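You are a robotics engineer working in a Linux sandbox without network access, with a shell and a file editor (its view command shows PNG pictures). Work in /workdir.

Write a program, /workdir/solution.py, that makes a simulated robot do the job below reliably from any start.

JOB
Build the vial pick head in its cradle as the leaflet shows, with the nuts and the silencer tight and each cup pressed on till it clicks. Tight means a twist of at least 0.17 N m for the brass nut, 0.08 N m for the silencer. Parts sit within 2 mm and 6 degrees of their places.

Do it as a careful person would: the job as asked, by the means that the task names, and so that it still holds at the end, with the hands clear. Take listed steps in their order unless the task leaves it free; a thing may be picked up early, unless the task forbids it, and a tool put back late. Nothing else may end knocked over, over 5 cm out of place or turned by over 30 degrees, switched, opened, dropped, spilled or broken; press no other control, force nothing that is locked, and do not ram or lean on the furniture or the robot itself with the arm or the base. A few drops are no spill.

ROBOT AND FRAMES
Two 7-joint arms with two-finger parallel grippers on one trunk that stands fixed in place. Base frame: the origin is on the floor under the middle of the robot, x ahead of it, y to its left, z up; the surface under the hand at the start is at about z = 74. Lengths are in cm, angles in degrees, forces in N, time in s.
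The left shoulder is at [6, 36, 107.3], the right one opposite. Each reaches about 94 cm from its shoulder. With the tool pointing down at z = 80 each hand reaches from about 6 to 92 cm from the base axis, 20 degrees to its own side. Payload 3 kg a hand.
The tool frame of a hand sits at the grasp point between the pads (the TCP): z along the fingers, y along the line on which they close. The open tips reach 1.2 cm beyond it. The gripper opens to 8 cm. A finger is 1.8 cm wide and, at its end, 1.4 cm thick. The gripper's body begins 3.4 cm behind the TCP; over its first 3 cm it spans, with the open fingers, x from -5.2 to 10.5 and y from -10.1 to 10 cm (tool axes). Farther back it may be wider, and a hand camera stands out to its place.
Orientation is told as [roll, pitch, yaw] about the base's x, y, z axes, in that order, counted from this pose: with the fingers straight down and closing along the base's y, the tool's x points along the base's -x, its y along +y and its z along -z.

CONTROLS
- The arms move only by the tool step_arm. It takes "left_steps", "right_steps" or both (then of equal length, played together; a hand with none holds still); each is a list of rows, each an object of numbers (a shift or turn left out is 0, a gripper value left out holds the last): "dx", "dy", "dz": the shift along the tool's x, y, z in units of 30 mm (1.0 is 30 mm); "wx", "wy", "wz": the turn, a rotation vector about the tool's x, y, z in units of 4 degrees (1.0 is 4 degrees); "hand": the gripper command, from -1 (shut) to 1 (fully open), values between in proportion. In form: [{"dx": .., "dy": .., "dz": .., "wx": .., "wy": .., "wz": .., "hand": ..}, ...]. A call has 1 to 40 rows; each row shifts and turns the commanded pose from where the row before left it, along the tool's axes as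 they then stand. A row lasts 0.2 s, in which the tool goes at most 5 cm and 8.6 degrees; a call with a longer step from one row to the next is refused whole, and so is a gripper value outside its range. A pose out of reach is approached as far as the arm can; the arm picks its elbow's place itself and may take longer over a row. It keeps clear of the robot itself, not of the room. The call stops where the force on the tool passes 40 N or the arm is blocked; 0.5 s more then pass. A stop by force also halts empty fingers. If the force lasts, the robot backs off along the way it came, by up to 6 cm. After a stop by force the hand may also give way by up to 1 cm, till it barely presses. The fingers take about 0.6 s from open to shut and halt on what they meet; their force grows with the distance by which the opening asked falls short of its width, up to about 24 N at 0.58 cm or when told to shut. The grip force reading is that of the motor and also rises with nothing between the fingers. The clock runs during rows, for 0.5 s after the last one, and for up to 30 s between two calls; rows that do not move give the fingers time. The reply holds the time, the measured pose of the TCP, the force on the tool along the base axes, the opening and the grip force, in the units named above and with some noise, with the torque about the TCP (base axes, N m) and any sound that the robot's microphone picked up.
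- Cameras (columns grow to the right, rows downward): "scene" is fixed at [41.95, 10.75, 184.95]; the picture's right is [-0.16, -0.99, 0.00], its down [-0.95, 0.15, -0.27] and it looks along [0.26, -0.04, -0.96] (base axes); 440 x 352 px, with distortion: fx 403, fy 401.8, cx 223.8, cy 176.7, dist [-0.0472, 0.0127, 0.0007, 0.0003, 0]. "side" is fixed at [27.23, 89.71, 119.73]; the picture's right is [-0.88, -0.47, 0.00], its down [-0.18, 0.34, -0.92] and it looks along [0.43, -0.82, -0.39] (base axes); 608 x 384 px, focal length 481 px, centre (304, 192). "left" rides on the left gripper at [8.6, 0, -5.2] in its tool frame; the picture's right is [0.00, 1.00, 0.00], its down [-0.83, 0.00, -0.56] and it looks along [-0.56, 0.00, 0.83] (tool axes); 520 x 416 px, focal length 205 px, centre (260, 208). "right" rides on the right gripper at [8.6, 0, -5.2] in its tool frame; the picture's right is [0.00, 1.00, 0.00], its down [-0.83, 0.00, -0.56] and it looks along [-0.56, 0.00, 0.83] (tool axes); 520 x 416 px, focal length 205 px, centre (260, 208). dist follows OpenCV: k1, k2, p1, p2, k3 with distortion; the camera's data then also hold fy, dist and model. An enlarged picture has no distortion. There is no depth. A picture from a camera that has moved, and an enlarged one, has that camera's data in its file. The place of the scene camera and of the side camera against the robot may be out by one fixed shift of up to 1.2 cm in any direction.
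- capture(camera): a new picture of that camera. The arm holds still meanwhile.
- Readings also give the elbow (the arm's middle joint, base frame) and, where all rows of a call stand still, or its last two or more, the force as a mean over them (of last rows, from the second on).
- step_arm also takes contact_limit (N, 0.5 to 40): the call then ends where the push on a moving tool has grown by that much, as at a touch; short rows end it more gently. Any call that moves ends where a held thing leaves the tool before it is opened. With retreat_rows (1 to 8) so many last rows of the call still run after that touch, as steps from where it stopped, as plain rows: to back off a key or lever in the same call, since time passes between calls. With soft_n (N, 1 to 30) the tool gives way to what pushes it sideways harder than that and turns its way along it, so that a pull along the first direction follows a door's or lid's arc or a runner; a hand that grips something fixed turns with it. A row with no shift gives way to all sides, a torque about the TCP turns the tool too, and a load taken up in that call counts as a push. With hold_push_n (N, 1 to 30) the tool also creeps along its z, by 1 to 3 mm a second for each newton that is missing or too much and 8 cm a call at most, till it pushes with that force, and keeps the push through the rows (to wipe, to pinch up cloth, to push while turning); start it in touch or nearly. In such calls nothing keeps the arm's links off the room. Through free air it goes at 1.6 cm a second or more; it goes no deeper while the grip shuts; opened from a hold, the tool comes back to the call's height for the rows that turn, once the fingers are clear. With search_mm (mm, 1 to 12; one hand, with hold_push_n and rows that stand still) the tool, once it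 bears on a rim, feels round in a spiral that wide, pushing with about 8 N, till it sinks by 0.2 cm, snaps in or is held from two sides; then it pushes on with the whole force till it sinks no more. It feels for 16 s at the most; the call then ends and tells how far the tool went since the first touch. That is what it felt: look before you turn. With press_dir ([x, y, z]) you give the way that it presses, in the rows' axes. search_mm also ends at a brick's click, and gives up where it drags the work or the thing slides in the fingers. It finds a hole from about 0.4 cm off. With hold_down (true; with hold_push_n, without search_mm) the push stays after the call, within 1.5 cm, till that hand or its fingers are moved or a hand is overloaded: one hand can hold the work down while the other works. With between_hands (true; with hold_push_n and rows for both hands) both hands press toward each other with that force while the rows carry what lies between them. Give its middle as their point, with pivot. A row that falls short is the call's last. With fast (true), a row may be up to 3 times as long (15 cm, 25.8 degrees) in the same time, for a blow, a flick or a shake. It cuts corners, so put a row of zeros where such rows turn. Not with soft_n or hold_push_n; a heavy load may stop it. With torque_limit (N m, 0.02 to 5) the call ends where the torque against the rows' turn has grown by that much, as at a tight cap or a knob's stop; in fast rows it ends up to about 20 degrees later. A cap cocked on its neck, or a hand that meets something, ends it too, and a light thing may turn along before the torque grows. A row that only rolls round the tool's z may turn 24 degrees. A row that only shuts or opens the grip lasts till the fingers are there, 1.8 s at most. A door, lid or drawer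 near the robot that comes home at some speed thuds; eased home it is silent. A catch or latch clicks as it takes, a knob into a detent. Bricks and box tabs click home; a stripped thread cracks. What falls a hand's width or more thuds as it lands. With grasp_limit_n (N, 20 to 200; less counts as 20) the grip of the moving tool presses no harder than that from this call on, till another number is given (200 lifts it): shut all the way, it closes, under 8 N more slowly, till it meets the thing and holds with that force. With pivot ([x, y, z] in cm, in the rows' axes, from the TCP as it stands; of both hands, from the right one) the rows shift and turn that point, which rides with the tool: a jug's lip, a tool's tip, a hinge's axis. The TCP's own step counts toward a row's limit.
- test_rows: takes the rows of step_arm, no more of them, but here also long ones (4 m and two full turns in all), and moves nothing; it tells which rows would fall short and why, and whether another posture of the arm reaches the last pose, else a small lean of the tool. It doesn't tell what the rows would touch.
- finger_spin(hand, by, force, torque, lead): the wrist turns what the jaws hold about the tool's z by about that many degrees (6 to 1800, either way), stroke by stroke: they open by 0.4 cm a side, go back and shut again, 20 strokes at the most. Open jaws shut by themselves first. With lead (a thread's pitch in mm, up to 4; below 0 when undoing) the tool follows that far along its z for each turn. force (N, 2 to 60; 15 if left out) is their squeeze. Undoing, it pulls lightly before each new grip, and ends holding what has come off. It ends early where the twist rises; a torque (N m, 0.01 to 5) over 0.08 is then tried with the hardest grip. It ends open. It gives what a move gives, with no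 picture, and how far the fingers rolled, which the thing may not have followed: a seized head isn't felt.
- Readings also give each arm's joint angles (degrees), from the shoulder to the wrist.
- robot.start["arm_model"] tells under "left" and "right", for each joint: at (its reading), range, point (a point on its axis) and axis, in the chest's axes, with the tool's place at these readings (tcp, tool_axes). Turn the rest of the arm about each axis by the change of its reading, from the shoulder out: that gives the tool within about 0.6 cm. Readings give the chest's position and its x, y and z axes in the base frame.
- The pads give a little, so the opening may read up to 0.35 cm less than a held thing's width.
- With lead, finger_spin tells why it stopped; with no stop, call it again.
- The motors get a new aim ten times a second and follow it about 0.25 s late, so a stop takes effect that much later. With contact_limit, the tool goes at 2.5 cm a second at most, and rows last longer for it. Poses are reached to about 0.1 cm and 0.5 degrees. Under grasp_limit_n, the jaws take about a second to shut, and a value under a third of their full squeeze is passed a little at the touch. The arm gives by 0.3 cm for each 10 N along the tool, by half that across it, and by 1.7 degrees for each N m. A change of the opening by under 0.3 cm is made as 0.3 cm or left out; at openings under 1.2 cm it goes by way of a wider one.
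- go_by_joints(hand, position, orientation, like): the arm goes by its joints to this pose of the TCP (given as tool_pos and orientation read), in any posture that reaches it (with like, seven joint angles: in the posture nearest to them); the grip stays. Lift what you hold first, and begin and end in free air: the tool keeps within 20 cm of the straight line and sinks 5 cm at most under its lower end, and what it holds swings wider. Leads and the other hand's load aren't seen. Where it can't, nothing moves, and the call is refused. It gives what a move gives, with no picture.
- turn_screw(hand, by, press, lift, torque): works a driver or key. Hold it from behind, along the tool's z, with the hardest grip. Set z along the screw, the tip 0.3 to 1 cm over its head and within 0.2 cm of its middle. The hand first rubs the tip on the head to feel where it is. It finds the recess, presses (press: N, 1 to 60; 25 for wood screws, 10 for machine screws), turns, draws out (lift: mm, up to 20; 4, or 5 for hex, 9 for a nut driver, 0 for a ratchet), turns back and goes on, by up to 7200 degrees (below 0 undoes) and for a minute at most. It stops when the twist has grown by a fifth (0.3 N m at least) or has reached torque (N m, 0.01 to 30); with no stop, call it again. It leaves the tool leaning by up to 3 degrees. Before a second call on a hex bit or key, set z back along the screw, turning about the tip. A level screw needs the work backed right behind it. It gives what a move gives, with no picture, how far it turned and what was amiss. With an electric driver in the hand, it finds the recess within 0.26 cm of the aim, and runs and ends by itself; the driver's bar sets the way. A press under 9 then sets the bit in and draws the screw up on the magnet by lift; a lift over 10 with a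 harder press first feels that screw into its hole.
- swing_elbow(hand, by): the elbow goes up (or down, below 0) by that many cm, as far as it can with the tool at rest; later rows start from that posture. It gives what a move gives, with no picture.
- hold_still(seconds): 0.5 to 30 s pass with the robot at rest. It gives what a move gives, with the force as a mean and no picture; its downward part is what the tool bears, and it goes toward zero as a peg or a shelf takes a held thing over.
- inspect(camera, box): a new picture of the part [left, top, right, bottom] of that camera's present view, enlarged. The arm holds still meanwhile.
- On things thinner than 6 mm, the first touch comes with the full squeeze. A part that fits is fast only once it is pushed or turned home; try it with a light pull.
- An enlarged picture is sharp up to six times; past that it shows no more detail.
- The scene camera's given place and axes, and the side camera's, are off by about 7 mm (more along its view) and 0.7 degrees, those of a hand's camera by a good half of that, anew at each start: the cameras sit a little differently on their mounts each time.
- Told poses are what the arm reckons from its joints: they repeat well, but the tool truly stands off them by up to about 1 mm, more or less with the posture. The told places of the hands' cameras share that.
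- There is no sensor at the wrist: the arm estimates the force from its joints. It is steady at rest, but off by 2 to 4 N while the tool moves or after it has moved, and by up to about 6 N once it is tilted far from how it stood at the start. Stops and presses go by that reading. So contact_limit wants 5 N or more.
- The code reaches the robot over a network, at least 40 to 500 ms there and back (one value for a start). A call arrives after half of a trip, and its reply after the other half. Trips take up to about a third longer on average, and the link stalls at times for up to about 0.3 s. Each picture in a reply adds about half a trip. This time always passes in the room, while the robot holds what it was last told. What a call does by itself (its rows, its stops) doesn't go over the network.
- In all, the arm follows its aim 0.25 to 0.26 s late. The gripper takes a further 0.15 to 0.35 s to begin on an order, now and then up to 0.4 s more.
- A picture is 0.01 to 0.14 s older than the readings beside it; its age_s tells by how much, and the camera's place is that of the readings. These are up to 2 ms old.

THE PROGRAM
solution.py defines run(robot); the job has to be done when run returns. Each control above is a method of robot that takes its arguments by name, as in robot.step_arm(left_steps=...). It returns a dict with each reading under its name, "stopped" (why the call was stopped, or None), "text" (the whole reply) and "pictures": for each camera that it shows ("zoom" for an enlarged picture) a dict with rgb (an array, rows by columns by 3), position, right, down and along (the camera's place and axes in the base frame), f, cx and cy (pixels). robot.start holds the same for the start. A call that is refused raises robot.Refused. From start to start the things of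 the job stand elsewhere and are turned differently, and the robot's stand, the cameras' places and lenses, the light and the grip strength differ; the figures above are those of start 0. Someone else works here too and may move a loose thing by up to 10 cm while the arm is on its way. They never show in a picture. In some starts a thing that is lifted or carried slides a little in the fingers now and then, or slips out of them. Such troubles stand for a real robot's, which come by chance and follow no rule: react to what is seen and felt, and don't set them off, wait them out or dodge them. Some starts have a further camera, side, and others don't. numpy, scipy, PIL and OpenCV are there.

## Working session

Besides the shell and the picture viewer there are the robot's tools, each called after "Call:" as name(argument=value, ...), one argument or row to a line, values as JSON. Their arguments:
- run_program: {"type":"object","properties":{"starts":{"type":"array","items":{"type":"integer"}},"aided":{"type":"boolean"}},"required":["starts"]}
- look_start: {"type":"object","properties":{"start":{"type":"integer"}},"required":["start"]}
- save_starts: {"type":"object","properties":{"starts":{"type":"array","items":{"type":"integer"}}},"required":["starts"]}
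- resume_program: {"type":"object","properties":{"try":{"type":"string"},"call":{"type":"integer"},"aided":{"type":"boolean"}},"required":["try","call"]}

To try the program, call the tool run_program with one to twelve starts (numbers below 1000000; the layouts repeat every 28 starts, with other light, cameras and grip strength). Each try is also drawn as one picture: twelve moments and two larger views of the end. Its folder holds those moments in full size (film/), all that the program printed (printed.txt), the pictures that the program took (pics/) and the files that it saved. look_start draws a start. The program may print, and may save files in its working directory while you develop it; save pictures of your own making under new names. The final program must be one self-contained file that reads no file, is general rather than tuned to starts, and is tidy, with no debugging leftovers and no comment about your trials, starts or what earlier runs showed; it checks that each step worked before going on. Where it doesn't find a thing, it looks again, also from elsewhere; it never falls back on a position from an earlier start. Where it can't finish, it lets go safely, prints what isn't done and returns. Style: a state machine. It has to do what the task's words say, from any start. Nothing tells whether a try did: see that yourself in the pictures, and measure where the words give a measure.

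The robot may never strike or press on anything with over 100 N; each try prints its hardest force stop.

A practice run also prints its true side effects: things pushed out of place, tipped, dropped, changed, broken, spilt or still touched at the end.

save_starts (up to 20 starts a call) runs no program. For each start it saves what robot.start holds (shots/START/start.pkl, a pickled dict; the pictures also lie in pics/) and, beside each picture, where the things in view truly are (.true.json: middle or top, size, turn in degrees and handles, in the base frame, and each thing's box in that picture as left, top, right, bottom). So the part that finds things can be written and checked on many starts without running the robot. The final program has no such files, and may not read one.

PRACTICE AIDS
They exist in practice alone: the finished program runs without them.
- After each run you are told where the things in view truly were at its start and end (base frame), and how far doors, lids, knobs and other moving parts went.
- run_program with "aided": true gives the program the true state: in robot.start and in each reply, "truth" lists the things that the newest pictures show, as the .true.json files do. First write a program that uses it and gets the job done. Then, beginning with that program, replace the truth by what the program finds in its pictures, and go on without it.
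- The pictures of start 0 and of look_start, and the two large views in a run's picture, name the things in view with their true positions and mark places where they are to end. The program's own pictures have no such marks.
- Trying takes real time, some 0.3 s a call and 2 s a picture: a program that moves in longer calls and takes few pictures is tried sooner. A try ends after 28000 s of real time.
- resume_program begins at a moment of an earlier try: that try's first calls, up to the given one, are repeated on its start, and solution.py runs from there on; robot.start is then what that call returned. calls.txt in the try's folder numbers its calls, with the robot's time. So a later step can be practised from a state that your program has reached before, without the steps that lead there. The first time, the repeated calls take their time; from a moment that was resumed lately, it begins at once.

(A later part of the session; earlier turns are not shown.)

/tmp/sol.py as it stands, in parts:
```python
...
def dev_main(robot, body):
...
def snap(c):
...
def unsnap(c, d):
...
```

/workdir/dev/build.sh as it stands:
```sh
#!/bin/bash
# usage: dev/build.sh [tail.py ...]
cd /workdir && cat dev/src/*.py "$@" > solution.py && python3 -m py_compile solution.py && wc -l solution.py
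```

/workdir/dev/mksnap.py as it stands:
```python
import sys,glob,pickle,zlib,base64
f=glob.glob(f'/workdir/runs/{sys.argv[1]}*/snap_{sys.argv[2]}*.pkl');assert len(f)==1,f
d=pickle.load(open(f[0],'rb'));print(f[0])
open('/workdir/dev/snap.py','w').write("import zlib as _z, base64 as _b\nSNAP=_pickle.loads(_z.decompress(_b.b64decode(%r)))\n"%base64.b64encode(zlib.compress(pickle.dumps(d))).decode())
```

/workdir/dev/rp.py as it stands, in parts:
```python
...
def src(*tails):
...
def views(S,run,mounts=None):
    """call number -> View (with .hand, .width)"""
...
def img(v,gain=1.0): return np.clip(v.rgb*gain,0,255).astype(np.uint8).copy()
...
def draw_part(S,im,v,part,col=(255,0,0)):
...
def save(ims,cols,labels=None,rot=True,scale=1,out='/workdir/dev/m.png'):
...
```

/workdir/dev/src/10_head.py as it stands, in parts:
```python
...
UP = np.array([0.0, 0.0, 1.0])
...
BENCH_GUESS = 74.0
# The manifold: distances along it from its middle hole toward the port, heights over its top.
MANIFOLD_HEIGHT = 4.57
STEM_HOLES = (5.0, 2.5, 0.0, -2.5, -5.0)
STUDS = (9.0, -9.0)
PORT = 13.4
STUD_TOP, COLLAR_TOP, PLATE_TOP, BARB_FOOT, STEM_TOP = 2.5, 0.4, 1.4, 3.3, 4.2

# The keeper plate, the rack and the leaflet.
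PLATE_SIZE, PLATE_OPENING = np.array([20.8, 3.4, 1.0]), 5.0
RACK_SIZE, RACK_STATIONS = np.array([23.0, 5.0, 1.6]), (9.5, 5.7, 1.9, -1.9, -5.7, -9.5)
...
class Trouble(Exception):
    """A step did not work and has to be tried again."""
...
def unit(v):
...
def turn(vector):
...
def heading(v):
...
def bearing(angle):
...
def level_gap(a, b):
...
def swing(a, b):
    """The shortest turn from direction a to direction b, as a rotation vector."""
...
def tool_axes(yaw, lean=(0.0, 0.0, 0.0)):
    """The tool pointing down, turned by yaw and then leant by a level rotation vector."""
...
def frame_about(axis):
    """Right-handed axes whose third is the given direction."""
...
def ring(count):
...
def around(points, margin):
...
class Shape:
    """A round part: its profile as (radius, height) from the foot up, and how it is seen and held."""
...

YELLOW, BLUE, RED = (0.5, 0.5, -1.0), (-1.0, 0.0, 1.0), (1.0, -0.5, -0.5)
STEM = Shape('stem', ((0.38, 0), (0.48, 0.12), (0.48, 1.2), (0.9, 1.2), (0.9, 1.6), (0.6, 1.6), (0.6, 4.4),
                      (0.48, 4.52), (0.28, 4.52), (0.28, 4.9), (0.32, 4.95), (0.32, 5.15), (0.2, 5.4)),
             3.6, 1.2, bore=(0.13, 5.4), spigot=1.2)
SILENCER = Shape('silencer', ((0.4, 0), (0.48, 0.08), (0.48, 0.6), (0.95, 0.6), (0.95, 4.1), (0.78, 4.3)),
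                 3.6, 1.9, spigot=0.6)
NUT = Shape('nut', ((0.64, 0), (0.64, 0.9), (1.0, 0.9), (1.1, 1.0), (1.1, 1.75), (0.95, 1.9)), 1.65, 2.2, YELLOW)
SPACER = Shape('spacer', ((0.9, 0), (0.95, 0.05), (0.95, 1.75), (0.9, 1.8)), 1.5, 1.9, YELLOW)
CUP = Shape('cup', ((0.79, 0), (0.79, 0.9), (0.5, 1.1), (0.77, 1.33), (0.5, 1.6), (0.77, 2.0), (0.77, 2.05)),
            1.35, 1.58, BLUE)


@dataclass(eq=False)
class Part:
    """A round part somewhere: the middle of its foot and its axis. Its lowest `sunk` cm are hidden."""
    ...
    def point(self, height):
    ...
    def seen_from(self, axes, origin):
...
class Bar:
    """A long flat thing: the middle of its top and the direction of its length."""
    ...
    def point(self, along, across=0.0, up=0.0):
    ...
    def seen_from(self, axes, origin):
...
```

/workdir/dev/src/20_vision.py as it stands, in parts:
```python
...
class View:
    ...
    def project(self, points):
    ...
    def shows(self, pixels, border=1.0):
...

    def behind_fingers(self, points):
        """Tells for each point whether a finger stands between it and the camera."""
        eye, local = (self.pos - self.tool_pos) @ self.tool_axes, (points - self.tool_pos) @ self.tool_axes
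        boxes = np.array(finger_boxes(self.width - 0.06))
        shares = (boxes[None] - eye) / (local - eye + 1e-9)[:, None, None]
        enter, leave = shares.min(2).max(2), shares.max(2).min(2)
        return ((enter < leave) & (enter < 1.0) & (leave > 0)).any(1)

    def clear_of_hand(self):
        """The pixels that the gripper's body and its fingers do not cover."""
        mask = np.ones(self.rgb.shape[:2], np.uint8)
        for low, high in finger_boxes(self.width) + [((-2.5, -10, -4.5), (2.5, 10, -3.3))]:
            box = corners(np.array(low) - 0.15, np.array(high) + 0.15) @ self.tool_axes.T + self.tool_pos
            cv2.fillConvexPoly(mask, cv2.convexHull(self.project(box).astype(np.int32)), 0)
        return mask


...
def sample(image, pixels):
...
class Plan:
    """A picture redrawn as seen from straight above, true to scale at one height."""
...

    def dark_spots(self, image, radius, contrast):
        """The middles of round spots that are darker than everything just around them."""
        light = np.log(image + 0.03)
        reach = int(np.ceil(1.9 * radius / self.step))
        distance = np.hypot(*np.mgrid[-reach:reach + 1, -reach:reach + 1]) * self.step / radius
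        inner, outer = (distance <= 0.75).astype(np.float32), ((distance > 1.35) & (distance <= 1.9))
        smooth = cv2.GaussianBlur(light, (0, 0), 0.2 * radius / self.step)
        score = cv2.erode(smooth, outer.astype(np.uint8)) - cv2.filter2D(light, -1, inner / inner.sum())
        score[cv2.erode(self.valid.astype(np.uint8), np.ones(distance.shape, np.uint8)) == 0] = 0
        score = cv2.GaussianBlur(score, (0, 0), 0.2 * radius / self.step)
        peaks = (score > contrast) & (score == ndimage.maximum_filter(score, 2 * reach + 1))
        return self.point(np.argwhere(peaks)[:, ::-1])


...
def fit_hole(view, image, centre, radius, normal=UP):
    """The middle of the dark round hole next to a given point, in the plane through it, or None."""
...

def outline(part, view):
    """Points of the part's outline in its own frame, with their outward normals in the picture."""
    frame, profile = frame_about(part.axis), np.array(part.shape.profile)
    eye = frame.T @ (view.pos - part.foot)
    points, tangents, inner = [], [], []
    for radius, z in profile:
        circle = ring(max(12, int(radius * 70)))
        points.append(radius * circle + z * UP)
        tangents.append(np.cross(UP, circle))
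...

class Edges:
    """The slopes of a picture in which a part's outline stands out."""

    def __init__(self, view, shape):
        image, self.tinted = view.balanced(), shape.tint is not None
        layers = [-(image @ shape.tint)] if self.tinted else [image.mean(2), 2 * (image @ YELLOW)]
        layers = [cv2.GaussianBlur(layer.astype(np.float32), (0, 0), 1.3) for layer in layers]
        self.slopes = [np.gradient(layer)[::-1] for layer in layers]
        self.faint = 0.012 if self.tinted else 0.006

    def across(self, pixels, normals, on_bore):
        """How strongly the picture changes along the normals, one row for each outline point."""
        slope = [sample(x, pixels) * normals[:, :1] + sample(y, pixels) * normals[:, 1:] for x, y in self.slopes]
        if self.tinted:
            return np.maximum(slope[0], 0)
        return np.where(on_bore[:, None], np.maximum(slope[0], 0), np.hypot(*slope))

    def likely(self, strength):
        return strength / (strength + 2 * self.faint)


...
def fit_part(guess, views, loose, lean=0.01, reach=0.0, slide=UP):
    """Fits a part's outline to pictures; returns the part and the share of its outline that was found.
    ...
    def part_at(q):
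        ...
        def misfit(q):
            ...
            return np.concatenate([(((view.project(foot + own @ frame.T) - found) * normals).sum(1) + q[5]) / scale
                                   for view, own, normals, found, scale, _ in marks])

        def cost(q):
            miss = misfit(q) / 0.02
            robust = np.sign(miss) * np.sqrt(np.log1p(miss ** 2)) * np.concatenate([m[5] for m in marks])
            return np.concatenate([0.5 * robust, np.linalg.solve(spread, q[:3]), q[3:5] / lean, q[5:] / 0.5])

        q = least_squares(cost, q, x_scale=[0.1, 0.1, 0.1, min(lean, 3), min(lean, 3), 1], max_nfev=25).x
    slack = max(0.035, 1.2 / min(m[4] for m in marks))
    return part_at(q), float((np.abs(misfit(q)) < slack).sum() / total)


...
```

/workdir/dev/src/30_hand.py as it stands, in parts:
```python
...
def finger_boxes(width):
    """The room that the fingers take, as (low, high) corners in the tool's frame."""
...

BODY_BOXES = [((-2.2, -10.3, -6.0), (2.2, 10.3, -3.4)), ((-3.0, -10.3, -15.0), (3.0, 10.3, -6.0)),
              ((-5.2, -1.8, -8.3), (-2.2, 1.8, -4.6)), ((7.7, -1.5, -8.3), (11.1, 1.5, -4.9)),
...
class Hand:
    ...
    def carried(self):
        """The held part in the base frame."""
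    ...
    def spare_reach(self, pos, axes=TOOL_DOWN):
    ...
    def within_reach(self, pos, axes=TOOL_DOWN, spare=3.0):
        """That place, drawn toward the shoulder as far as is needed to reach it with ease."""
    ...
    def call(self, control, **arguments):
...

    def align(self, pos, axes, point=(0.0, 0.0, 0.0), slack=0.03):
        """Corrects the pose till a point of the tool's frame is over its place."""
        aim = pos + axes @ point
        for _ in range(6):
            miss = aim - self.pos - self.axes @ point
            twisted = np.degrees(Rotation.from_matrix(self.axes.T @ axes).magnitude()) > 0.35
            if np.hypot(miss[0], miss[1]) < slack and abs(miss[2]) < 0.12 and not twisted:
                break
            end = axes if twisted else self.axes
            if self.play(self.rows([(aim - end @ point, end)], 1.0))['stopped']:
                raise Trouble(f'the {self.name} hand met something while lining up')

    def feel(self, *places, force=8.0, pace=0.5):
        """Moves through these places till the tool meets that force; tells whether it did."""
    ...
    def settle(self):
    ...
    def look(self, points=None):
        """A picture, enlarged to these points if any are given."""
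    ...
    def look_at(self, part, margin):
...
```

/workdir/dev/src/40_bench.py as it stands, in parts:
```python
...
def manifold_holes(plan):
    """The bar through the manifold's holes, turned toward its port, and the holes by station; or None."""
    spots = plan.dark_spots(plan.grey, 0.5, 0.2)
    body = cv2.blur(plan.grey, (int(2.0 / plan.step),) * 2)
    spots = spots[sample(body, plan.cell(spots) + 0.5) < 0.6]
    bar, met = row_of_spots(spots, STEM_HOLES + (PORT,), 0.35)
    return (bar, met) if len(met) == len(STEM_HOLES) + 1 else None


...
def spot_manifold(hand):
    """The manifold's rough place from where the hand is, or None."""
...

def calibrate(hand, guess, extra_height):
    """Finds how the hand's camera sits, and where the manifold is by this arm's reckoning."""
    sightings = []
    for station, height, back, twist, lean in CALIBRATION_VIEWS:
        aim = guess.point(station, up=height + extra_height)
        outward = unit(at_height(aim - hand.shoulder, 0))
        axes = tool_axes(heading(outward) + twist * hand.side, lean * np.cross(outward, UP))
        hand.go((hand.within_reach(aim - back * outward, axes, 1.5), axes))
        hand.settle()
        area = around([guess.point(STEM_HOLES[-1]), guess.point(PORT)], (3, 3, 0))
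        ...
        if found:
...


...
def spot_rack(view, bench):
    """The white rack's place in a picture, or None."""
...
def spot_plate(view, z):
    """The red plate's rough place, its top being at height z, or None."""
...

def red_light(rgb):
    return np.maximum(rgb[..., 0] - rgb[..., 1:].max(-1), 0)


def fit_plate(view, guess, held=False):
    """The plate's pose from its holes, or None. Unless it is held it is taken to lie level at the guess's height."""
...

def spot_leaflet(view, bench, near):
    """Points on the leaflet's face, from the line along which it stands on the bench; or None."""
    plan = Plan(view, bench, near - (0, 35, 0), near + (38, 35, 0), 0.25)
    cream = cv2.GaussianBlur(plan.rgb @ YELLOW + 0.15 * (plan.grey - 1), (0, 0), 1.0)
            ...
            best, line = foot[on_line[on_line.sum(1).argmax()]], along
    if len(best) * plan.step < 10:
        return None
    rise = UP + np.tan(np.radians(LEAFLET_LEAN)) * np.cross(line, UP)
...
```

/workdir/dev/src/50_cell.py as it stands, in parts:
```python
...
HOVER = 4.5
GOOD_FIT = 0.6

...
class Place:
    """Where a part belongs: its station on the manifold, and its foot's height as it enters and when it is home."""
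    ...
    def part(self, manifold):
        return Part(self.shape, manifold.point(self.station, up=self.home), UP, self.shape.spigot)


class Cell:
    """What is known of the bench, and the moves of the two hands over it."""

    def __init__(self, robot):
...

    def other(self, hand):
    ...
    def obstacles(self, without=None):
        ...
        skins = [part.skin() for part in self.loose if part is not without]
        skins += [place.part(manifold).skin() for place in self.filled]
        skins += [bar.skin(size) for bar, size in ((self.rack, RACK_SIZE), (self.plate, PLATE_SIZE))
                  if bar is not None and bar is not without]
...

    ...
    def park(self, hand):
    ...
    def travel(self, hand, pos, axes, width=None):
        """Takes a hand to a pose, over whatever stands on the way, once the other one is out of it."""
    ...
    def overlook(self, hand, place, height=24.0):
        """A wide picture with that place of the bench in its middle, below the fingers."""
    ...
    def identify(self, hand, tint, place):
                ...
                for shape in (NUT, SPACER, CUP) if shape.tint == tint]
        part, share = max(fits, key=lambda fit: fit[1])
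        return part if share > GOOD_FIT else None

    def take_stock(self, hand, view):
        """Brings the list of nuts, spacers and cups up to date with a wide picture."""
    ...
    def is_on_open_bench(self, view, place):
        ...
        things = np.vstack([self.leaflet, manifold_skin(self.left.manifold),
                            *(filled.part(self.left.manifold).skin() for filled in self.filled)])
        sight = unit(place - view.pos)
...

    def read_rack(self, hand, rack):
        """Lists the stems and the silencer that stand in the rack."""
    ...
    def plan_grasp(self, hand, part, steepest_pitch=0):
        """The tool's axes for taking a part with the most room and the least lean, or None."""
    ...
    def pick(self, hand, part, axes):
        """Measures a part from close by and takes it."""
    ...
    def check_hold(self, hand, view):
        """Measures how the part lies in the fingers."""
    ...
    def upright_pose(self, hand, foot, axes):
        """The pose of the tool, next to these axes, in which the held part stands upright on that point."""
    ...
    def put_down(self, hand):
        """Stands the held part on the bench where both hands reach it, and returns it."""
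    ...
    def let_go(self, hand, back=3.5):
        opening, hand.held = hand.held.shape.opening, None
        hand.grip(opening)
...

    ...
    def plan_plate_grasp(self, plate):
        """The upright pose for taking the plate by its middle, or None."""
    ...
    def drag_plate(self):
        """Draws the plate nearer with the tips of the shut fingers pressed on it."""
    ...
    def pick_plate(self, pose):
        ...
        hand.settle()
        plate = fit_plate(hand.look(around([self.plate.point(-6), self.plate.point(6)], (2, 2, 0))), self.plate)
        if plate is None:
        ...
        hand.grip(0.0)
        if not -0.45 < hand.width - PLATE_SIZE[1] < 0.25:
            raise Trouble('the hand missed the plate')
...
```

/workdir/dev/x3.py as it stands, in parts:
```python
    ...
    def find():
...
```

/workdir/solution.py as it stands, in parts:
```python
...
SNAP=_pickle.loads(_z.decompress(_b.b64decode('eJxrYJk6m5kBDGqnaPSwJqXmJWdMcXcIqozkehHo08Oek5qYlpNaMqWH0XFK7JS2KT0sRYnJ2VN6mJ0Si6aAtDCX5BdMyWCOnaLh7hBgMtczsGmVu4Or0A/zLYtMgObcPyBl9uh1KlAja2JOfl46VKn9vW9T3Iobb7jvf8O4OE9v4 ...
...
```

View /workdir/dev/m.png

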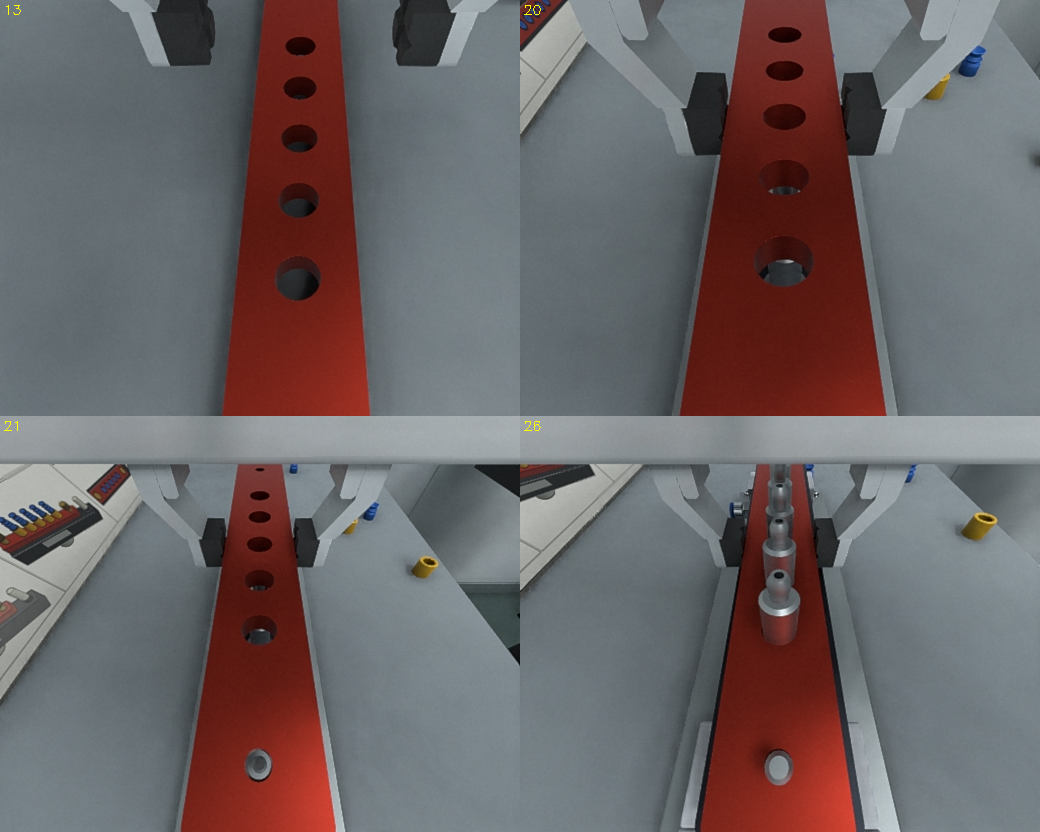

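```bash
cd /workdir/dev && python3 - <<'EOF'
p='src/10_head.py';s=open(p).read()
s=s.replace("MANIFOLD_HEIGHT = 4.57","MANIFOLD_HEIGHT = 4.58")
s=s.replace("STUD_TOP, COLLAR_TOP, PLATE_TOP, BARB_FOOT, STEM_TOP = 2.5, 0.4, 1.4, 3.3, 4.2","PLATE_TOP, STUD_TOP, BARB_FOOT, STEM_TOP = 1.4, 2.5, 3.2, 4.0")
a=s.index("STEM = Shape(");b=s.index("SILENCER = ")
s=s[:a]+'''STEM = Shape('stem', ((0.38, 0), (0.46, 0.12), (0.46, 1.4), (0.9, 1.4), (0.9, 1.8), (0.6, 1.8), (0.6, 4.48),
                      (0.48, 4.6), (0.25, 4.6), (0.25, 4.85), (0.32, 4.95), (0.32, 5.15), (0.2, 5.4)),
             3.7, 1.2, bore=(0.13, 5.4), spigot=1.2)
'''+s[b:]
s=s.replace('''            1.35, 1.58, BLUE)
''','''            1.35, 1.58, BLUE)
PLATE = Shape('keeper plate', ((1.7, 0),), 0.0, 3.4)
''')
s=s.replace("YELLOW, BLUE, RED = (0.5, 0.5, -1.0), (-1.0, 0.0, 1.0), (1.0, -0.5, -0.5)","YELLOW, BLUE = (0.5, 0.5, -1.0), (-1.0, 0.0, 1.0)")
s=s.replace("PLATE_SIZE, PLATE_OPENING = np.array([20.8, 3.4, 1.0]), 5.0","PLATE_SIZE = np.array([20.8, 3.4, 1.0])")
open(p,'w').write(s)

p='src/20_vision.py';s=open(p).read()
s=s.replace('''    def dark_spots(self, image, radius, contrast):''','''    def dark_spots(self, radius, contrast):''').replace("        light = np.log(image + 0.03)\n        reach","        light = np.log(self.grey + 0.03)\n        reach")
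a=s.index("def outline(");b=s.index("class Edges")
s=s[:a]+'''def plate_marks():
    """Points on the edges of the plate's top, their tangents and points inside of them."""
    sides = [(0, side, station) for side in (-1.7, 1.7) for station in np.arange(-10, 10.1, 0.25)]
    points, tangents, inner = [np.array(sides)], [np.tile(UP, (len(sides), 1))], [np.array(sides) * UP]
    circle = ring(28)[:, ::-1]
    for station in STEM_HOLES + STUDS:
        points.append((0.38 if station in STUDS else 0.635) * circle + station * UP)
        tangents.append(np.cross([1, 0, 0], circle))
        inner.append(np.tile(station * UP, (len(circle), 1)))
    return points, tangents, inner


def round_marks(part, view):
    """Points that may lie on a round part's outline, their tangents, points inside of them, and its silhouette."""
    frame, profile = frame_about(part.axis), part.shape.profile
    eye = frame.T @ (view.pos - part.foot)
    points, tangents, inner = [], [], []
    for radius, z in profile:
        circle = ring(max(12, int(radius * 70)))
        points.append(radius * circle + z * UP)
        tangents.append(np.cross(UP, circle))
        inner.append(np.tile(z * UP, (len(circle), 1)))
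    circles = [view.project(part.foot + p @ frame.T) for p in points]
    mask = np.zeros(view.rgb.shape[:2], np.uint8)
    for (r0, z0), (r1, z1), pair in zip(profile, profile[1:], zip(circles, circles[1:])):
        hull = cv2.convexHull(np.clip((np.vstack(pair) - 0.5) * 16, -1e5, 1e5).astype(np.int32))
        cv2.fillConvexPoly(mask, hull, 1, shift=4)
        if z1 - z0 < 0.15:
            continue
        graze = (r0 + (r1 - r0) * (eye[2] - z0) / (z1 - z0)) / max(np.hypot(eye[0], eye[1]), 1e-6)
        share = np.linspace(0.1, 0.9, max(2, int((z1 - z0) / 0.1)))[:, None]
        for side in (-1, 1) if abs(graze) < 1 else ():
            spoke = bearing(heading(eye) + side * np.degrees(np.arccos(graze)))
            low, high = r0 * spoke + z0 * UP, r1 * spoke + z1 * UP
            points.append(low + share * (high - low))
            tangents.append(np.tile(unit(high - low), (len(share), 1)))
            inner.append((z0 + share * (z1 - z0)) * UP)
    return points, tangents, inner, mask


def outline(part, view):
    """Points of the part's outline in its own frame, their outward normals in the picture, and which rim its bore."""
    frame, shape = frame_about(part.axis), part.shape
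    if shape is PLATE:
        (points, tangents, inner), mask = plate_marks(), np.zeros((2, 2))
    else:
        points, tangents, inner, mask = round_marks(part, view)
    count = sum(len(p) for p in points)
    if shape.bore and (view.pos - part.point(shape.bore[1])) @ part.axis > 1:
        points.append(shape.bore[0] * ring(40) + shape.bore[1] * UP)
        tangents.append(np.cross(UP, ring(40)))
        inner.append(np.tile(shape.bore[1] * UP, (40, 1)))
    points, tangents, inner = np.vstack(points), np.vstack(tangents), np.vstack(inner)
    pixels, ahead, within = (view.project(part.foot + p @ frame.T) for p in (points, points + 0.01 * tangents, inner))
    normals = (ahead - pixels)[:, ::-1] * [1, -1]
    normals /= np.linalg.norm(normals, axis=1, keepdims=True) + 1e-12
    normals *= np.sign(((pixels - within) * normals).sum(1, keepdims=True))
    on_bore = np.arange(len(points)) >= count
    outside = sample(mask.astype(np.float32), pixels + 1.3 * normals) < 0.3
    keep = (outside | on_bore) & view.shows(pixels, 4) & ~view.behind_hand(part.foot + points @ frame.T)
    if part.sunk:
        keep &= points[:, 2] >= part.sunk
    return points[keep], normals[keep], on_bore[keep]


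'''+s[b:]
s=s.replace('''    def behind_fingers(self, points):
        """Tells for each point whether a finger stands between it and the camera."""''','''    def behind_hand(self, points):
        """Tells for each point whether the hand stands between it and the camera."""''').replace("np.array(finger_boxes(self.width - 0.06))","np.array(finger_boxes(self.width - 0.06) + [PALM_BOX])")
s=s.replace("finger_boxes(self.width) + [((-2.5, -10, -4.5), (2.5, 10, -3.3))]","finger_boxes(self.width) + [PALM_BOX]")
s=s.replace("x_scale=[0.1, 0.1, 0.1, min(lean, 3), min(lean, 3), 1]","x_scale=[0.1, 0.1, 0.1, *np.minimum(lean, (3, 3)), 1]")
s=s.replace("    return part_at(q), float((np.abs(misfit(q)) < slack).sum() / total)","    clearness = np.minimum(np.concatenate([mark[5] for mark in marks]) ** 2 / 0.6, 1)\n    return part_at(q), float(clearness[np.abs(misfit(q)) < slack].sum() / total)")
open(p,'w').write(s)

p='src/30_hand.py';s=open(p).read()
s=s.replace("BODY_BOXES = [","PALM_BOX = ((-2.5, -10, -4.5), (2.5, 10, -3.3))\nBODY_BOXES = [")
s=s.replace("slack=0.03):","slack=0.06):").replace("for _ in range(6):\n            miss","for _ in range(4):\n            miss").replace("abs(miss[2]) < 0.12","abs(miss[2]) < 0.15").replace("> 0.35\n","> 0.4\n")
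open(p,'w').write(s)

p='src/40_bench.py';s=open(p).read()
s=s.replace("plan.dark_spots(plan.grey, 0.5, 0.2)","plan.dark_spots(0.5, 0.2)")
a=s.index("def red_light");b=s.index("def spot_leaflet")
s=s[:a]+'''def fit_plate(guess, view, held):
    """The plate's pose from its edges and holes, or None. Unless it is held it is taken to lie flat."""
    loose, lean = ((0.3, 0.3, 0.25), (1.0, 3.0)) if held else ((1, 1, 0.05), (3.0, 0.05))
    seen, share = fit_part(Part(PLATE, guess.top, guess.along), [view], loose, np.array(lean), reach=0.9)
    return Bar(seen.foot, seen.axis) if share > 0.5 else None


'''+s[b:]
open(p,'w').write(s)

p='src/50_cell.py';s=open(p).read()
s=s.replace("PLATE_OPENING","PLATE.opening").replace("PLATE_SIZE[1] <","PLATE.grip_width <")
s=s.replace("plate = fit_plate(hand.look(around([self.plate.point(-6), self.plate.point(6)], (2, 2, 0))), self.plate)","plate = fit_plate(self.plate, hand.look(self.plate.skin(PLATE_SIZE * (0.7, 1.4, 1))), held=False)")
s=s.replace("GOOD_FIT = 0.6","GOOD_FIT = 0.55")
s=s.replace("return Part(self.shape, manifold.point(self.station, up=self.home), UP, self.shape.spigot)","return Part(self.shape, manifold.point(self.station, up=self.home), UP, max(0.0, -self.home))")
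s=s.replace('''        skins += [place.part(manifold).skin() for place in self.filled]
''','''        skins += [place.skin(manifold) for place in self.filled]
''').replace("filled.part(self.left.manifold).skin() for filled","filled.skin(self.left.manifold) for filled")
s=s.replace('''

class Cell:''','''
    def skin(self, manifold):
        if self.shape is PLATE:
            return Bar(manifold.point(0, up=self.home), manifold.along).skin(PLATE_SIZE)
        return self.part(manifold).skin()


class Cell:''')
open(p,'w').write(s)
EOF
cat > src/60_job.py <<'EOF'


# ---------------------------------------------------------------- the job

class State(Enum):
    CALIBRATE = auto()
    SURVEY = auto()
    GATHER = auto()
    STEMS = auto()
    KEEPER = auto()
    NUTS = auto()
    SILENCER = auto()
    SPACERS = auto()
    CUPS = auto()
    INSPECT = auto()
    RECOVER = auto()
    GIVE_UP = auto()
    DONE = auto()


# The leaflet's steps in their order, with the places that each of them fills.
STEPS = {
    State.STEMS: [Place(STEM, station, 0.0, -1.4) for station in STEM_HOLES],
    State.KEEPER: [Place(PLATE, 0.0, STEM_TOP + PLATE_SIZE[2], PLATE_TOP)],
    State.NUTS: [Place(NUT, station, STUD_TOP, PLATE_TOP) for station in STUDS],
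    State.SILENCER: [Place(SILENCER, PORT, 0.0, -0.6)],
    State.SPACERS: [Place(SPACER, station, STEM_TOP, PLATE_TOP) for station in STEM_HOLES],
    State.CUPS: [Place(CUP, station, STEM_TOP, BARB_FOOT) for station in STEM_HOLES],
}
THREADS = {NUT: (1.0, 0.25), SILENCER: (0.907, 0.13)}  # pitch in mm, twist to tighten to


class Job(Cell):
    """The states of the job. Each does a piece of it, checks it and returns the next state."""

    def open_places(self):
        return [(state, place) for state, places in STEPS.items() for place in places if place not in self.filled]

    def next_state(self):
        return next((state for state, _ in self.open_places()), State.INSPECT)

    def missing(self):
        """The shapes of which fewer are known than are still to be fitted."""
        known = [part.shape for part in self.loose] + [PLATE] * (self.plate is not None)
        known += [getattr(hand.held, 'shape', PLATE) for hand in (self.left, self.right) if hand.held]
        return set(Counter(place.shape for _, place in self.open_places()) - Counter(known))

    # ---- getting ready

    def calibrate(self):
        left, right = self.left, self.right
        if left.manifold is None:
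            for x, y in ((66, 12), (70, 25), (66, -2), (58, 12), (66, 40), (60, -15)):
                self.travel(left, np.array([x, y, BENCH_GUESS + 23]), tool_axes(0))
                rough = spot_manifold(left)
                if rough:
                    break
            else:
                raise Trouble('the manifold was not found')
            calibrate_camera(left, rough)
            self.bench = left.manifold.top[2] - MANIFOLD_HEIGHT
            self.survey_from(left, left.manifold.point(-24))
        self.travel(right, right.within_reach(left.manifold.point(PORT, up=20)), tool_axes(25))
        calibrate_camera(right, left.manifold)
        return State.SURVEY

    def survey_from(self, hand, place):
        view = self.overlook(hand, place)
        if not len(self.leaflet):
            self.leaflet = spot_leaflet(view, self.bench, self.left.manifold.top)
        missing = self.missing()
        if PLATE in missing:
            self.plate = spot_plate(view, self.bench + PLATE_SIZE[2])
        if missing & {STEM, SILENCER} and (rack := spot_rack(view, self.bench)):
            self.read_rack(hand, rack)
        if place[1] < self.left.manifold.top[1] + 10 or hand.held is not None:
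            self.take_stock(hand, view)

    def survey(self):
        """Looks over the bench, from more and more places, till every part is found."""
        middle = self.left.manifold.top
        for hand, x, y in ((self.right, -3, -27), (self.left, -1, 24), (self.left, -12, 0), (self.right, 8, -18),
                           (self.right, -10, -38), (self.left, 8, 10), (self.left, -10, 34), (self.left, 8, 30)):
            if self.missing():
                self.survey_from(hand, middle + (x, y, 0))
        if self.missing():
            raise Trouble('not found: ' + ', '.join(sorted(shape.name for shape in self.missing())))
        return State.GATHER

    def gather(self):
        """Fetches with the right hand what the left one does not reach, the nearest things first."""
        far = [part for part in self.loose if part.shape.tint and self.left.spare_reach(part.middle) < 1.0]
        for part in sorted(far, key=lambda part: level_gap(part.foot, self.right.shoulder)):
            axes = self.plan_grasp(self.right, part, 55)
            if axes is not None:
                self.pick(self.right, part, axes)
                self.put_down(self.right)
                return State.GATHER
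        return self.next_state()

    # ---- the leaflet's steps

    def obtain(self, hand, shape):
        """Gets a part of that shape into the hand, upright, if need be from the other hand by way of the bench."""
        if hand.held:
            return
        parts = sorted((part for part in self.loose if part.shape is shape),
                       key=lambda part: level_gap(part.foot, hand.manifold.top))
        for part in parts:
            axes = self.plan_grasp(hand, part)
            if axes is not None:
                return self.pick(hand, part, axes)
        for giver in (self.other(hand), hand):
            for part in parts:
                axes = self.plan_grasp(giver, part, 55)
                if axes is not None:
                    self.pick(giver, part, axes)
                    self.put_down(giver)
                    return self.obtain(hand, shape)
        raise Trouble(f'no {shape.name} can be reached')

    def offer(self, hand, place):
        """Brings the held part right over its place, and returns the point at which it enters."""
        mouth = hand.manifold.point(place.station, up=place.mouth)
        axes = tool_axes(heading(hand.manifold.along * hand.side))
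        self.travel(hand, *self.upright_pose(hand, mouth + 1.5 * UP, axes))
        hand.settle()
        view = hand.look(around(np.vstack([hand.carried.skin(), mouth]), 0.9))
        self.check_hold(hand, view)
        if place.shape is not NUT:
            hole = fit_hole(view, view.grey, mouth, STEM.bore[0] if place.mouth else 0.49)
            mouth = mouth if hole is None else hole
        hand.align(*self.upright_pose(hand, mouth + 0.3 * UP, hand.axes), hand.held.foot)
        return mouth

    def short_of_home(self, hand, place):
        return hand.carried.foot[2] - hand.manifold.top[2] - place.home

    def lower(self, hand, place, force):
        """Lowers the held part toward its home till it meets that force; returns by how much it is short."""
        hand.feel(hand.pos - (self.short_of_home(hand, place) + 0.15 + 0.02 * force) * UP, force=force, pace=0.3)
        return self.short_of_home(hand, place)

    def confirm(self, hand, place):
        """Checks in a picture that the part sits in its place."""
        home = place.part(hand.manifold)
        seen, share = fit_part(home, [hand.look_at(home, 0.8)], (0.04, 0.04, 0.5), lean=1.0, reach=0.6,
                               slide=hand.axes[:, 0])
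        print('confirm', place.shape.name, place.station, seen.foot - home.foot, round(seen.tilt, 1), round(share, 2))
        self.filled.append(place)

    def slide_on(self):
        """Sets a stem into its hole, or a spacer over its stem."""
        hand, place = self.left, self.open_places()[0][1]
        self.obtain(hand, place.shape)
        self.offer(hand, place)
        short = self.lower(hand, place, 8)
        print('short', round(short, 2))
        if short > 0.3:
            raise Trouble(f'the {place.shape.name} does not go home')
        self.let_go(hand)
        self.confirm(hand, place)
        return self.next_state()

    def fit_keeper(self):
        hand, place = self.left, self.open_places()[0][1]
        if not hand.held:
            pose = self.plan_plate_grasp(self.plate)
            if pose is None:
                self.drag_plate()
                self.plate = spot_plate(self.overlook(hand, self.plate.top), self.bench + PLATE_SIZE[2])
                if self.plate is None:
                    raise Trouble('the plate is not seen')
                return State.KEEPER
            self.pick_plate(pose)
        manifold = hand.manifold
        axes = tool_axes(heading(manifold.along))
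        self.travel(hand, manifold.point(0, up=place.mouth + 1.0) - axes @ hand.held.top, axes)
        hand.settle()
        seen = fit_plate(hand.carried, hand.look(hand.carried.skin(PLATE_SIZE * (0.7, 1.2, 1))), held=True)
        if seen is None:
            raise Trouble('the plate is not seen in the hand')
        print('plate', hand.carried, seen)
        hand.held = seen.seen_from(hand.axes, hand.pos)
        axes = turn(swing(seen.along, manifold.along)) @ hand.axes
        hand.align(manifold.point(0, up=place.mouth + 0.2) - axes @ hand.held.top, axes, hand.held.top)
        hand.feel(hand.pos - (place.mouth + 0.45 - place.home) * UP, force=8, pace=0.3)
        short = hand.carried.top[2] - manifold.top[2] - place.home
        print('short', round(short, 2))
        if short > 0.3:
            raise Trouble('the plate does not go home')
        self.let_go(hand)
        self.filled.append(place)
        return self.next_state()

    def screw_on(self):
        """Screws a nut on its stud, or the silencer into its port."""
        place = self.open_places()[0][1]
        hand = self.left if place.shape is NUT else self.right
        lead, twist = THREADS[place.shape]
        self.obtain(hand, place.shape)
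        self.offer(hand, place)
        print('short', round(self.lower(hand, place, 6), 2))
        for _ in range(4):
            reply = hand.call('finger_spin', hand=hand.name, by=1800, force=15, torque=twist, lead=lead)
            print(reply['text'][:reply['text'].find('time_s')], reply['stopped'], self.short_of_home(hand, place),
                  {k: v for k, v in reply.items() if not k.startswith(('left', 'right', 'chest', 'truth', 'text'))})
            if self.short_of_home(hand, place) < 0.2 or reply['stopped']:
                break
        self.let_go(hand)
        self.confirm(hand, place)
        return self.next_state()

    def press_on(self):
        """Presses a cup on its barb."""
        hand, place = self.left, self.open_places()[0][1]
        self.obtain(hand, CUP)
        self.offer(hand, place)
        print('short', round(self.lower(hand, place, 25), 2), hand.readings['stopped'], hand.readings['text'][-200:])
        self.let_go(hand)
        self.confirm(hand, place)
        return self.next_state()

    def inspect(self):
        self.park(self.left)
        return State.DONE

    def recover(self):
        return State.GIVE_UP

    def give_up(self):
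        return State.DONE


def run(robot):
    job = Job(robot)
    actions = {State.CALIBRATE: job.calibrate, State.SURVEY: job.survey, State.GATHER: job.gather,
               State.STEMS: job.slide_on, State.KEEPER: job.fit_keeper, State.NUTS: job.screw_on,
               State.SILENCER: job.screw_on, State.SPACERS: job.slide_on, State.CUPS: job.press_on,
               State.INSPECT: job.inspect, State.RECOVER: job.recover, State.GIVE_UP: job.give_up}
    state = job.first_state()
    while state is not State.DONE:
        try:
            state = actions[state]()
        except Trouble as trouble:
            print(f'{state.name.lower()}: {trouble}')
            state = State.RECOVER
EOF
python3 - <<'EOF'
p='src/40_bench.py';s=open(p).read()
s=s.replace("def calibrate(hand, guess, extra_height):","def calibrate_camera(hand, guess):").replace("up=height + extra_height","up=height")
s=s.replace('''bench; or None."""
    plan = Plan(view, bench, near''','''bench; none if it is not seen."""
    plan = Plan(view, bench, near''').replace('''    if len(best) * plan.step < 10:
        return None''','''    if len(best) * plan.step < 10:
        return np.empty((0, 3))''')
open(p,'w').write(s)
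p='src/50_cell.py';s=open(p).read()
s=s.replace("opening, hand.held = hand.held.shape.opening, None","opening, hand.held = getattr(hand.held, 'shape', PLATE).opening, None")
open(p,'w').write(s)
p='src/60_job.py';s=open(p).read()
s=s.replace("state = job.first_state()","state = State.CALIBRATE")
open(p,'w').write(s)
EOF
cat > full.py <<'EOF'
_run = run
def _wrap(name):
    f = getattr(Job, name)
    def g(self):
        if type(REC).__name__ != 'Replay': _pickle.dump(snap(self), open(f'snap_{REC.n + OFFSET}_{name}.pkl', 'wb'))
        globals()['JOB'] = self
        if name in STOP_AT: raise SystemError('stop')
        print(f'[{REC.n} {self.left.readings["time_s"]:.0f}s {name}]', end=' '); return f(self)
    setattr(Job, name, g)
OFFSET = globals().get('OFFSET', 0); STOP_AT = globals().get('STOP_AT', ())
if 'SNAP' in globals():
    def _first(self):
        unsnap(self, SNAP); return State[FIRST] if 'FIRST' in globals() else self.next_state()
    Job.calibrate = _first
for _n in 'calibrate survey gather slide_on fit_keeper screw_on press_on inspect recover give_up'.split():
    if not (_n == 'calibrate' and 'SNAP' in globals()): _wrap(_n)
def run(robot): dev_main(robot, _run)
EOF
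cat > t18.py <<'EOF'
from rp import *
S=src()
M=dict(left=np.array([-0.1,0.09,-0.65,-0.06,0.26,-0.18]))
V=views(S,'014',M);ims=[]
for k,g,held in((13,S.Bar(np.array([83.05,37.11,74.9]),S.unit([-0.16,.99,0])),False),(20,S.Bar(np.array([76.98,12.05,84.8]),S.unit([0,-1,.01])),True),(21,S.Bar(np.array([76.98,12.25,84.7]),S.unit([0,-1,.04])),True),(26,S.Bar(np.array([77,12,79.9]),S.unit([0,-1,0])),True)):
    loose, lean = ((0.3, 0.3, 0.25), (1.0, 3.0)) if held else ((1, 1, 0.05), (3.0, 0.05))
    p,s=S.fit_part(S.Part(S.PLATE,g.top,g.along),[V[k]],loose,np.array(lean),reach=.9);print(k,p.foot,p.axis*100,s);im=img(V[k],1.3);draw_part(S,im,V[k],p,(0,255,0));ims.append(im)
save(ims,4,scale=.75)
V=views(S,'013',M);c=S.Bar(np.array([64.82,42.15,75.5]),S.unit([.48,-.88,0]))
for k,sts in((29,S.RACK_STATIONS[:3]),(30,S.RACK_STATIONS[3:]),(106-5,S.RACK_STATIONS[3:5])):
  for st in sts: print(k,st,[round(S.fit_part(S.Part(sh,c.point(st,up=-sh.spigot),S.UP,sh.spigot),[V[k]],(1,1,.03),reach=.5)[1],2) for sh in(S.STEM,S.SILENCER)])
EOF
python3 t18.py
```

```text
13 [83.47 37.22 74.87] [-16.02  98.71  -0.01] 1.0
20 [76.96 12.03 84.77] [   0.19 -100.      0.98] 1.0
21 [76.96 12.04 84.78] [   0.18 -100.      0.93] 0.9518900343642611
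26 [76.99 12.02 79.97] [   0.17 -100.      0.68] 0.7039101377980869
29 9.5 [0.86, 0.39]
29 5.7 [0.78, 0.4]
29 1.9 [0.71, 0.51]
30 -1.9 [0.76, 0.61]
30 -5.7 [0.82, 0.64]
30 -9.5 [0.26, 0.77]
101 -1.9 [0.26, 0.21]
101 -5.7 [0.84, 0.35]
```

View /workdir/dev/m.png

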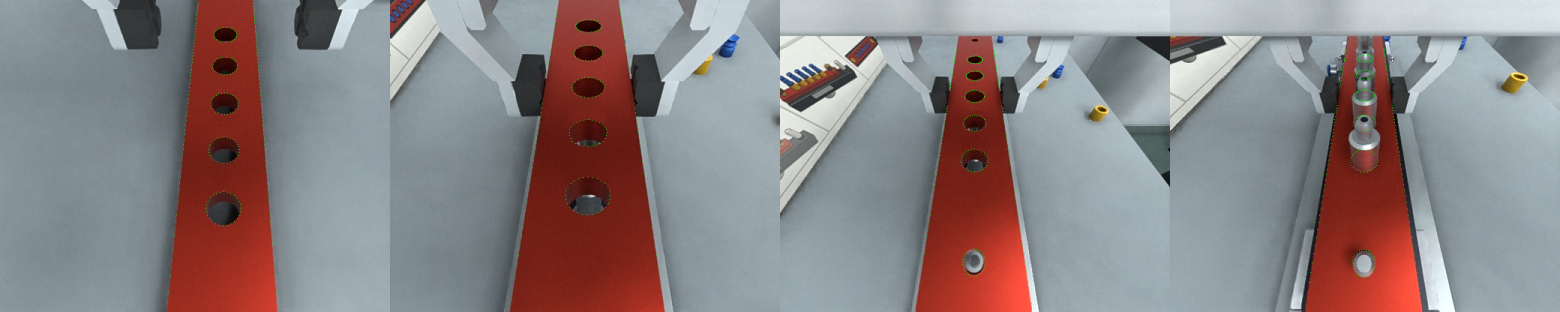

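```bash
cd /workdir && python3 - <<'EOF'
p='dev/src/50_cell.py';s=open(p).read()
s=s.replace('''                part, share = max(fits, key=lambda fit: fit[1])
                if share > GOOD_FIT:
                    self.loose.append(part)
''','''                self.loose += [part for part, share in fits if share > GOOD_FIT][:1]
''')
open(p,'w').write(s)
EOF
dev/build.sh dev/rec.py dev/full.py
```

```text
1536 solution.py
```

Call:
run_program(
  starts=[0,7],
  aided=true,
)

```text
start 0: the program ran to its end; ended at 95 s after 78 calls; force stops 0; side effects: none; picture: runs/015_start0/film.png
truly, at the start (base frame, cm): red keeper plate middle [87.4, 37.2, 74.5], turned -81.0 degrees; cup stem middle [61.9, 47.0, 77.1], turned -61.0 degrees; yellow spacer middle [57.8, 1.9, 74.9], turned -126.0 degrees; cup stem middle [63.8, 43.7, 77.1], turned -61.0 degrees; yellow spacer middle [64.5, -7.2, 74.9], turned -118.0 degrees; cup stem middle [65.7, 40.4, 77.1], turned -61.0 degrees; yellow spacer middle [65.2, -14.7, 74.9], turned -87.0 degrees; cup stem middle [67.5, 37.1, 77.1], turned -61.0 degrees; yellow spacer middle [57.8, -22.2, 74.9], turned -114.0 degrees; cup stem middle [69.4, 33.8, 77.1], turned -61.0 degrees; yellow spacer middle [69.1, -36.1, 74.9], turned -56.0 degrees; silencer middle [60.1, 50.4, 77.1], turned -61.0 degrees; suction cup middle [73.6, -9.7, 75.0], turned -113.0 degrees; suction cup middle [60.4, -10.6, 75.0], turned -126.0 degrees; suction cup middle [76.4, -22.6, 75.0], turned -68.0 degrees; suction cup middle [70.5, -28.1, 75.0], turned -74.0 degrees
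truly, at the end (base frame, cm): red keeper plate middle [87.4, 37.2, 74.5], turned -81.0 degrees; cup stem middle [61.9, 47.0, 77.1], turned -61.0 degrees; yellow spacer middle [57.8, 1.9, 74.9], turned -126.0 degrees; cup stem middle [63.8, 43.7, 77.1], turned -61.0 degrees; yellow spacer middle [64.5, -7.2, 74.9], turned -118.0 degrees; cup stem middle [65.7, 40.4, 77.1], turned -61.0 degrees; yellow spacer middle [65.2, -14.7, 74.9], turned -87.0 degrees; cup stem middle [67.5, 37.1, 77.1], turned -61.0 degrees; yellow spacer middle [57.8, -22.2, 74.9], turned -114.0 degrees; cup stem middle [69.4, 33.8, 77.1], turned -61.0 degrees; yellow spacer middle [68.5, -31.1, 74.9], turned -56.0 degrees; silencer middle [60.1, 50.4, 77.1], turned -61.0 degrees; suction cup middle [73.6, -9.7, 75.0], turned -113.0 degrees; suction cup middle [60.4, -10.6, 75.0], turned -126.0 degrees; suction cup middle [76.4, -22.6, 75.0], turned -68.0 degrees; suction cup middle [70.5, -28.1, 75.0], turned -74.0 degrees
[0 0s calibrate] [57 74s survey] [71 81s gather] gather: the right arm was stopped: stopped in row 10 (right hand): the held thing left the tool; the commanded pose is now the measured one
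[78 95s recover] [78 95s give_up] calls 78 cpu 10 {'step_arm': (27, 67), 'capture': (3, 3), 'hold_still': (17, 21), 'inspect': (31, 27)}

start 7: the program ran to its end; ended at 158 s after 98 calls; force stops 0; side effects: head cup4 is still touched; picture: runs/015_start7/film.png
truly, at the start (base frame, cm): red keeper plate middle [88.5, 35.2, 74.5], turned -94.0 degrees; cup stem middle [61.9, 40.2, 77.1], turned -90.0 degrees; yellow spacer middle [57.4, -1.5, 74.9], turned -122.0 degrees; cup stem middle [61.9, 36.4, 77.1], turned -90.0 degrees; yellow spacer middle [75.7, -14.6, 74.9], turned -113.0 degrees; cup stem middle [61.9, 32.6, 77.1], turned -90.0 degrees; yellow spacer middle [63.3, -21.3, 74.9], turned -94.0 degrees; cup stem middle [62.0, 28.8, 77.1], turned -90.0 degrees; yellow spacer middle [58.9, -19.7, 74.9], turned -80.0 degrees; cup stem middle [62.0, 25.0, 77.1], turned -90.0 degrees; yellow spacer middle [57.8, -24.1, 74.9], turned -66.0 degrees; silencer middle [61.9, 44.0, 77.1], turned -90.0 degrees; suction cup middle [62.0, -13.2, 75.0], turned -64.0 degrees; suction cup middle [65.7, -12.0, 75.0], turned -105.0 degrees; suction cup middle [69.9, -13.3, 75.0], turned -67.0 degrees; suction cup middle [74.5, -24.3, 75.0], turned -69.0 degrees
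truly, at the end (base frame, cm): red keeper plate middle [88.5, 35.2, 74.5], turned -94.0 degrees; cup stem middle [61.9, 40.2, 77.1], turned -90.0 degrees; yellow spacer middle [57.4, -1.5, 74.9], turned -122.0 degrees; cup stem middle [61.9, 36.4, 77.1], turned -90.0 degrees; yellow spacer middle [75.7, -14.6, 74.9], turned -113.0 degrees; cup stem middle [61.9, 32.6, 77.1], turned -90.0 degrees; yellow spacer middle [68.0, 9.4, 74.9], turned -94.0 degrees; cup stem middle [62.0, 28.8, 77.1], turned -90.0 degrees; yellow spacer middle [58.9, -19.7, 74.9], turned -80.0 degrees; cup stem middle [62.0, 25.0, 77.1], turned -90.0 degrees; yellow spacer middle [66.5, 12.7, 74.9], turned -66.0 degrees; silencer middle [61.9, 44.0, 77.1], turned -90.0 degrees; suction cup middle [62.0, -13.2, 75.0], turned -64.0 degrees; suction cup middle [65.7, -12.0, 75.0], turned -105.0 degrees; suction cup middle [69.9, -13.3, 75.0], turned -67.0 degrees; suction cup middle [74.5, -24.3, 75.0], turned -69.0 degrees
[0 0s calibrate] [57 88s survey] [71 95s gather] [82 124s gather] [93 146s gather] gather: the right hand missed a cup
[98 157s recover] [98 157s give_up] calls 98 cpu 11 {'step_arm': (41, 124), 'capture': (3, 4), 'hold_still': (19, 24), 'inspect': (35, 41)}
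```

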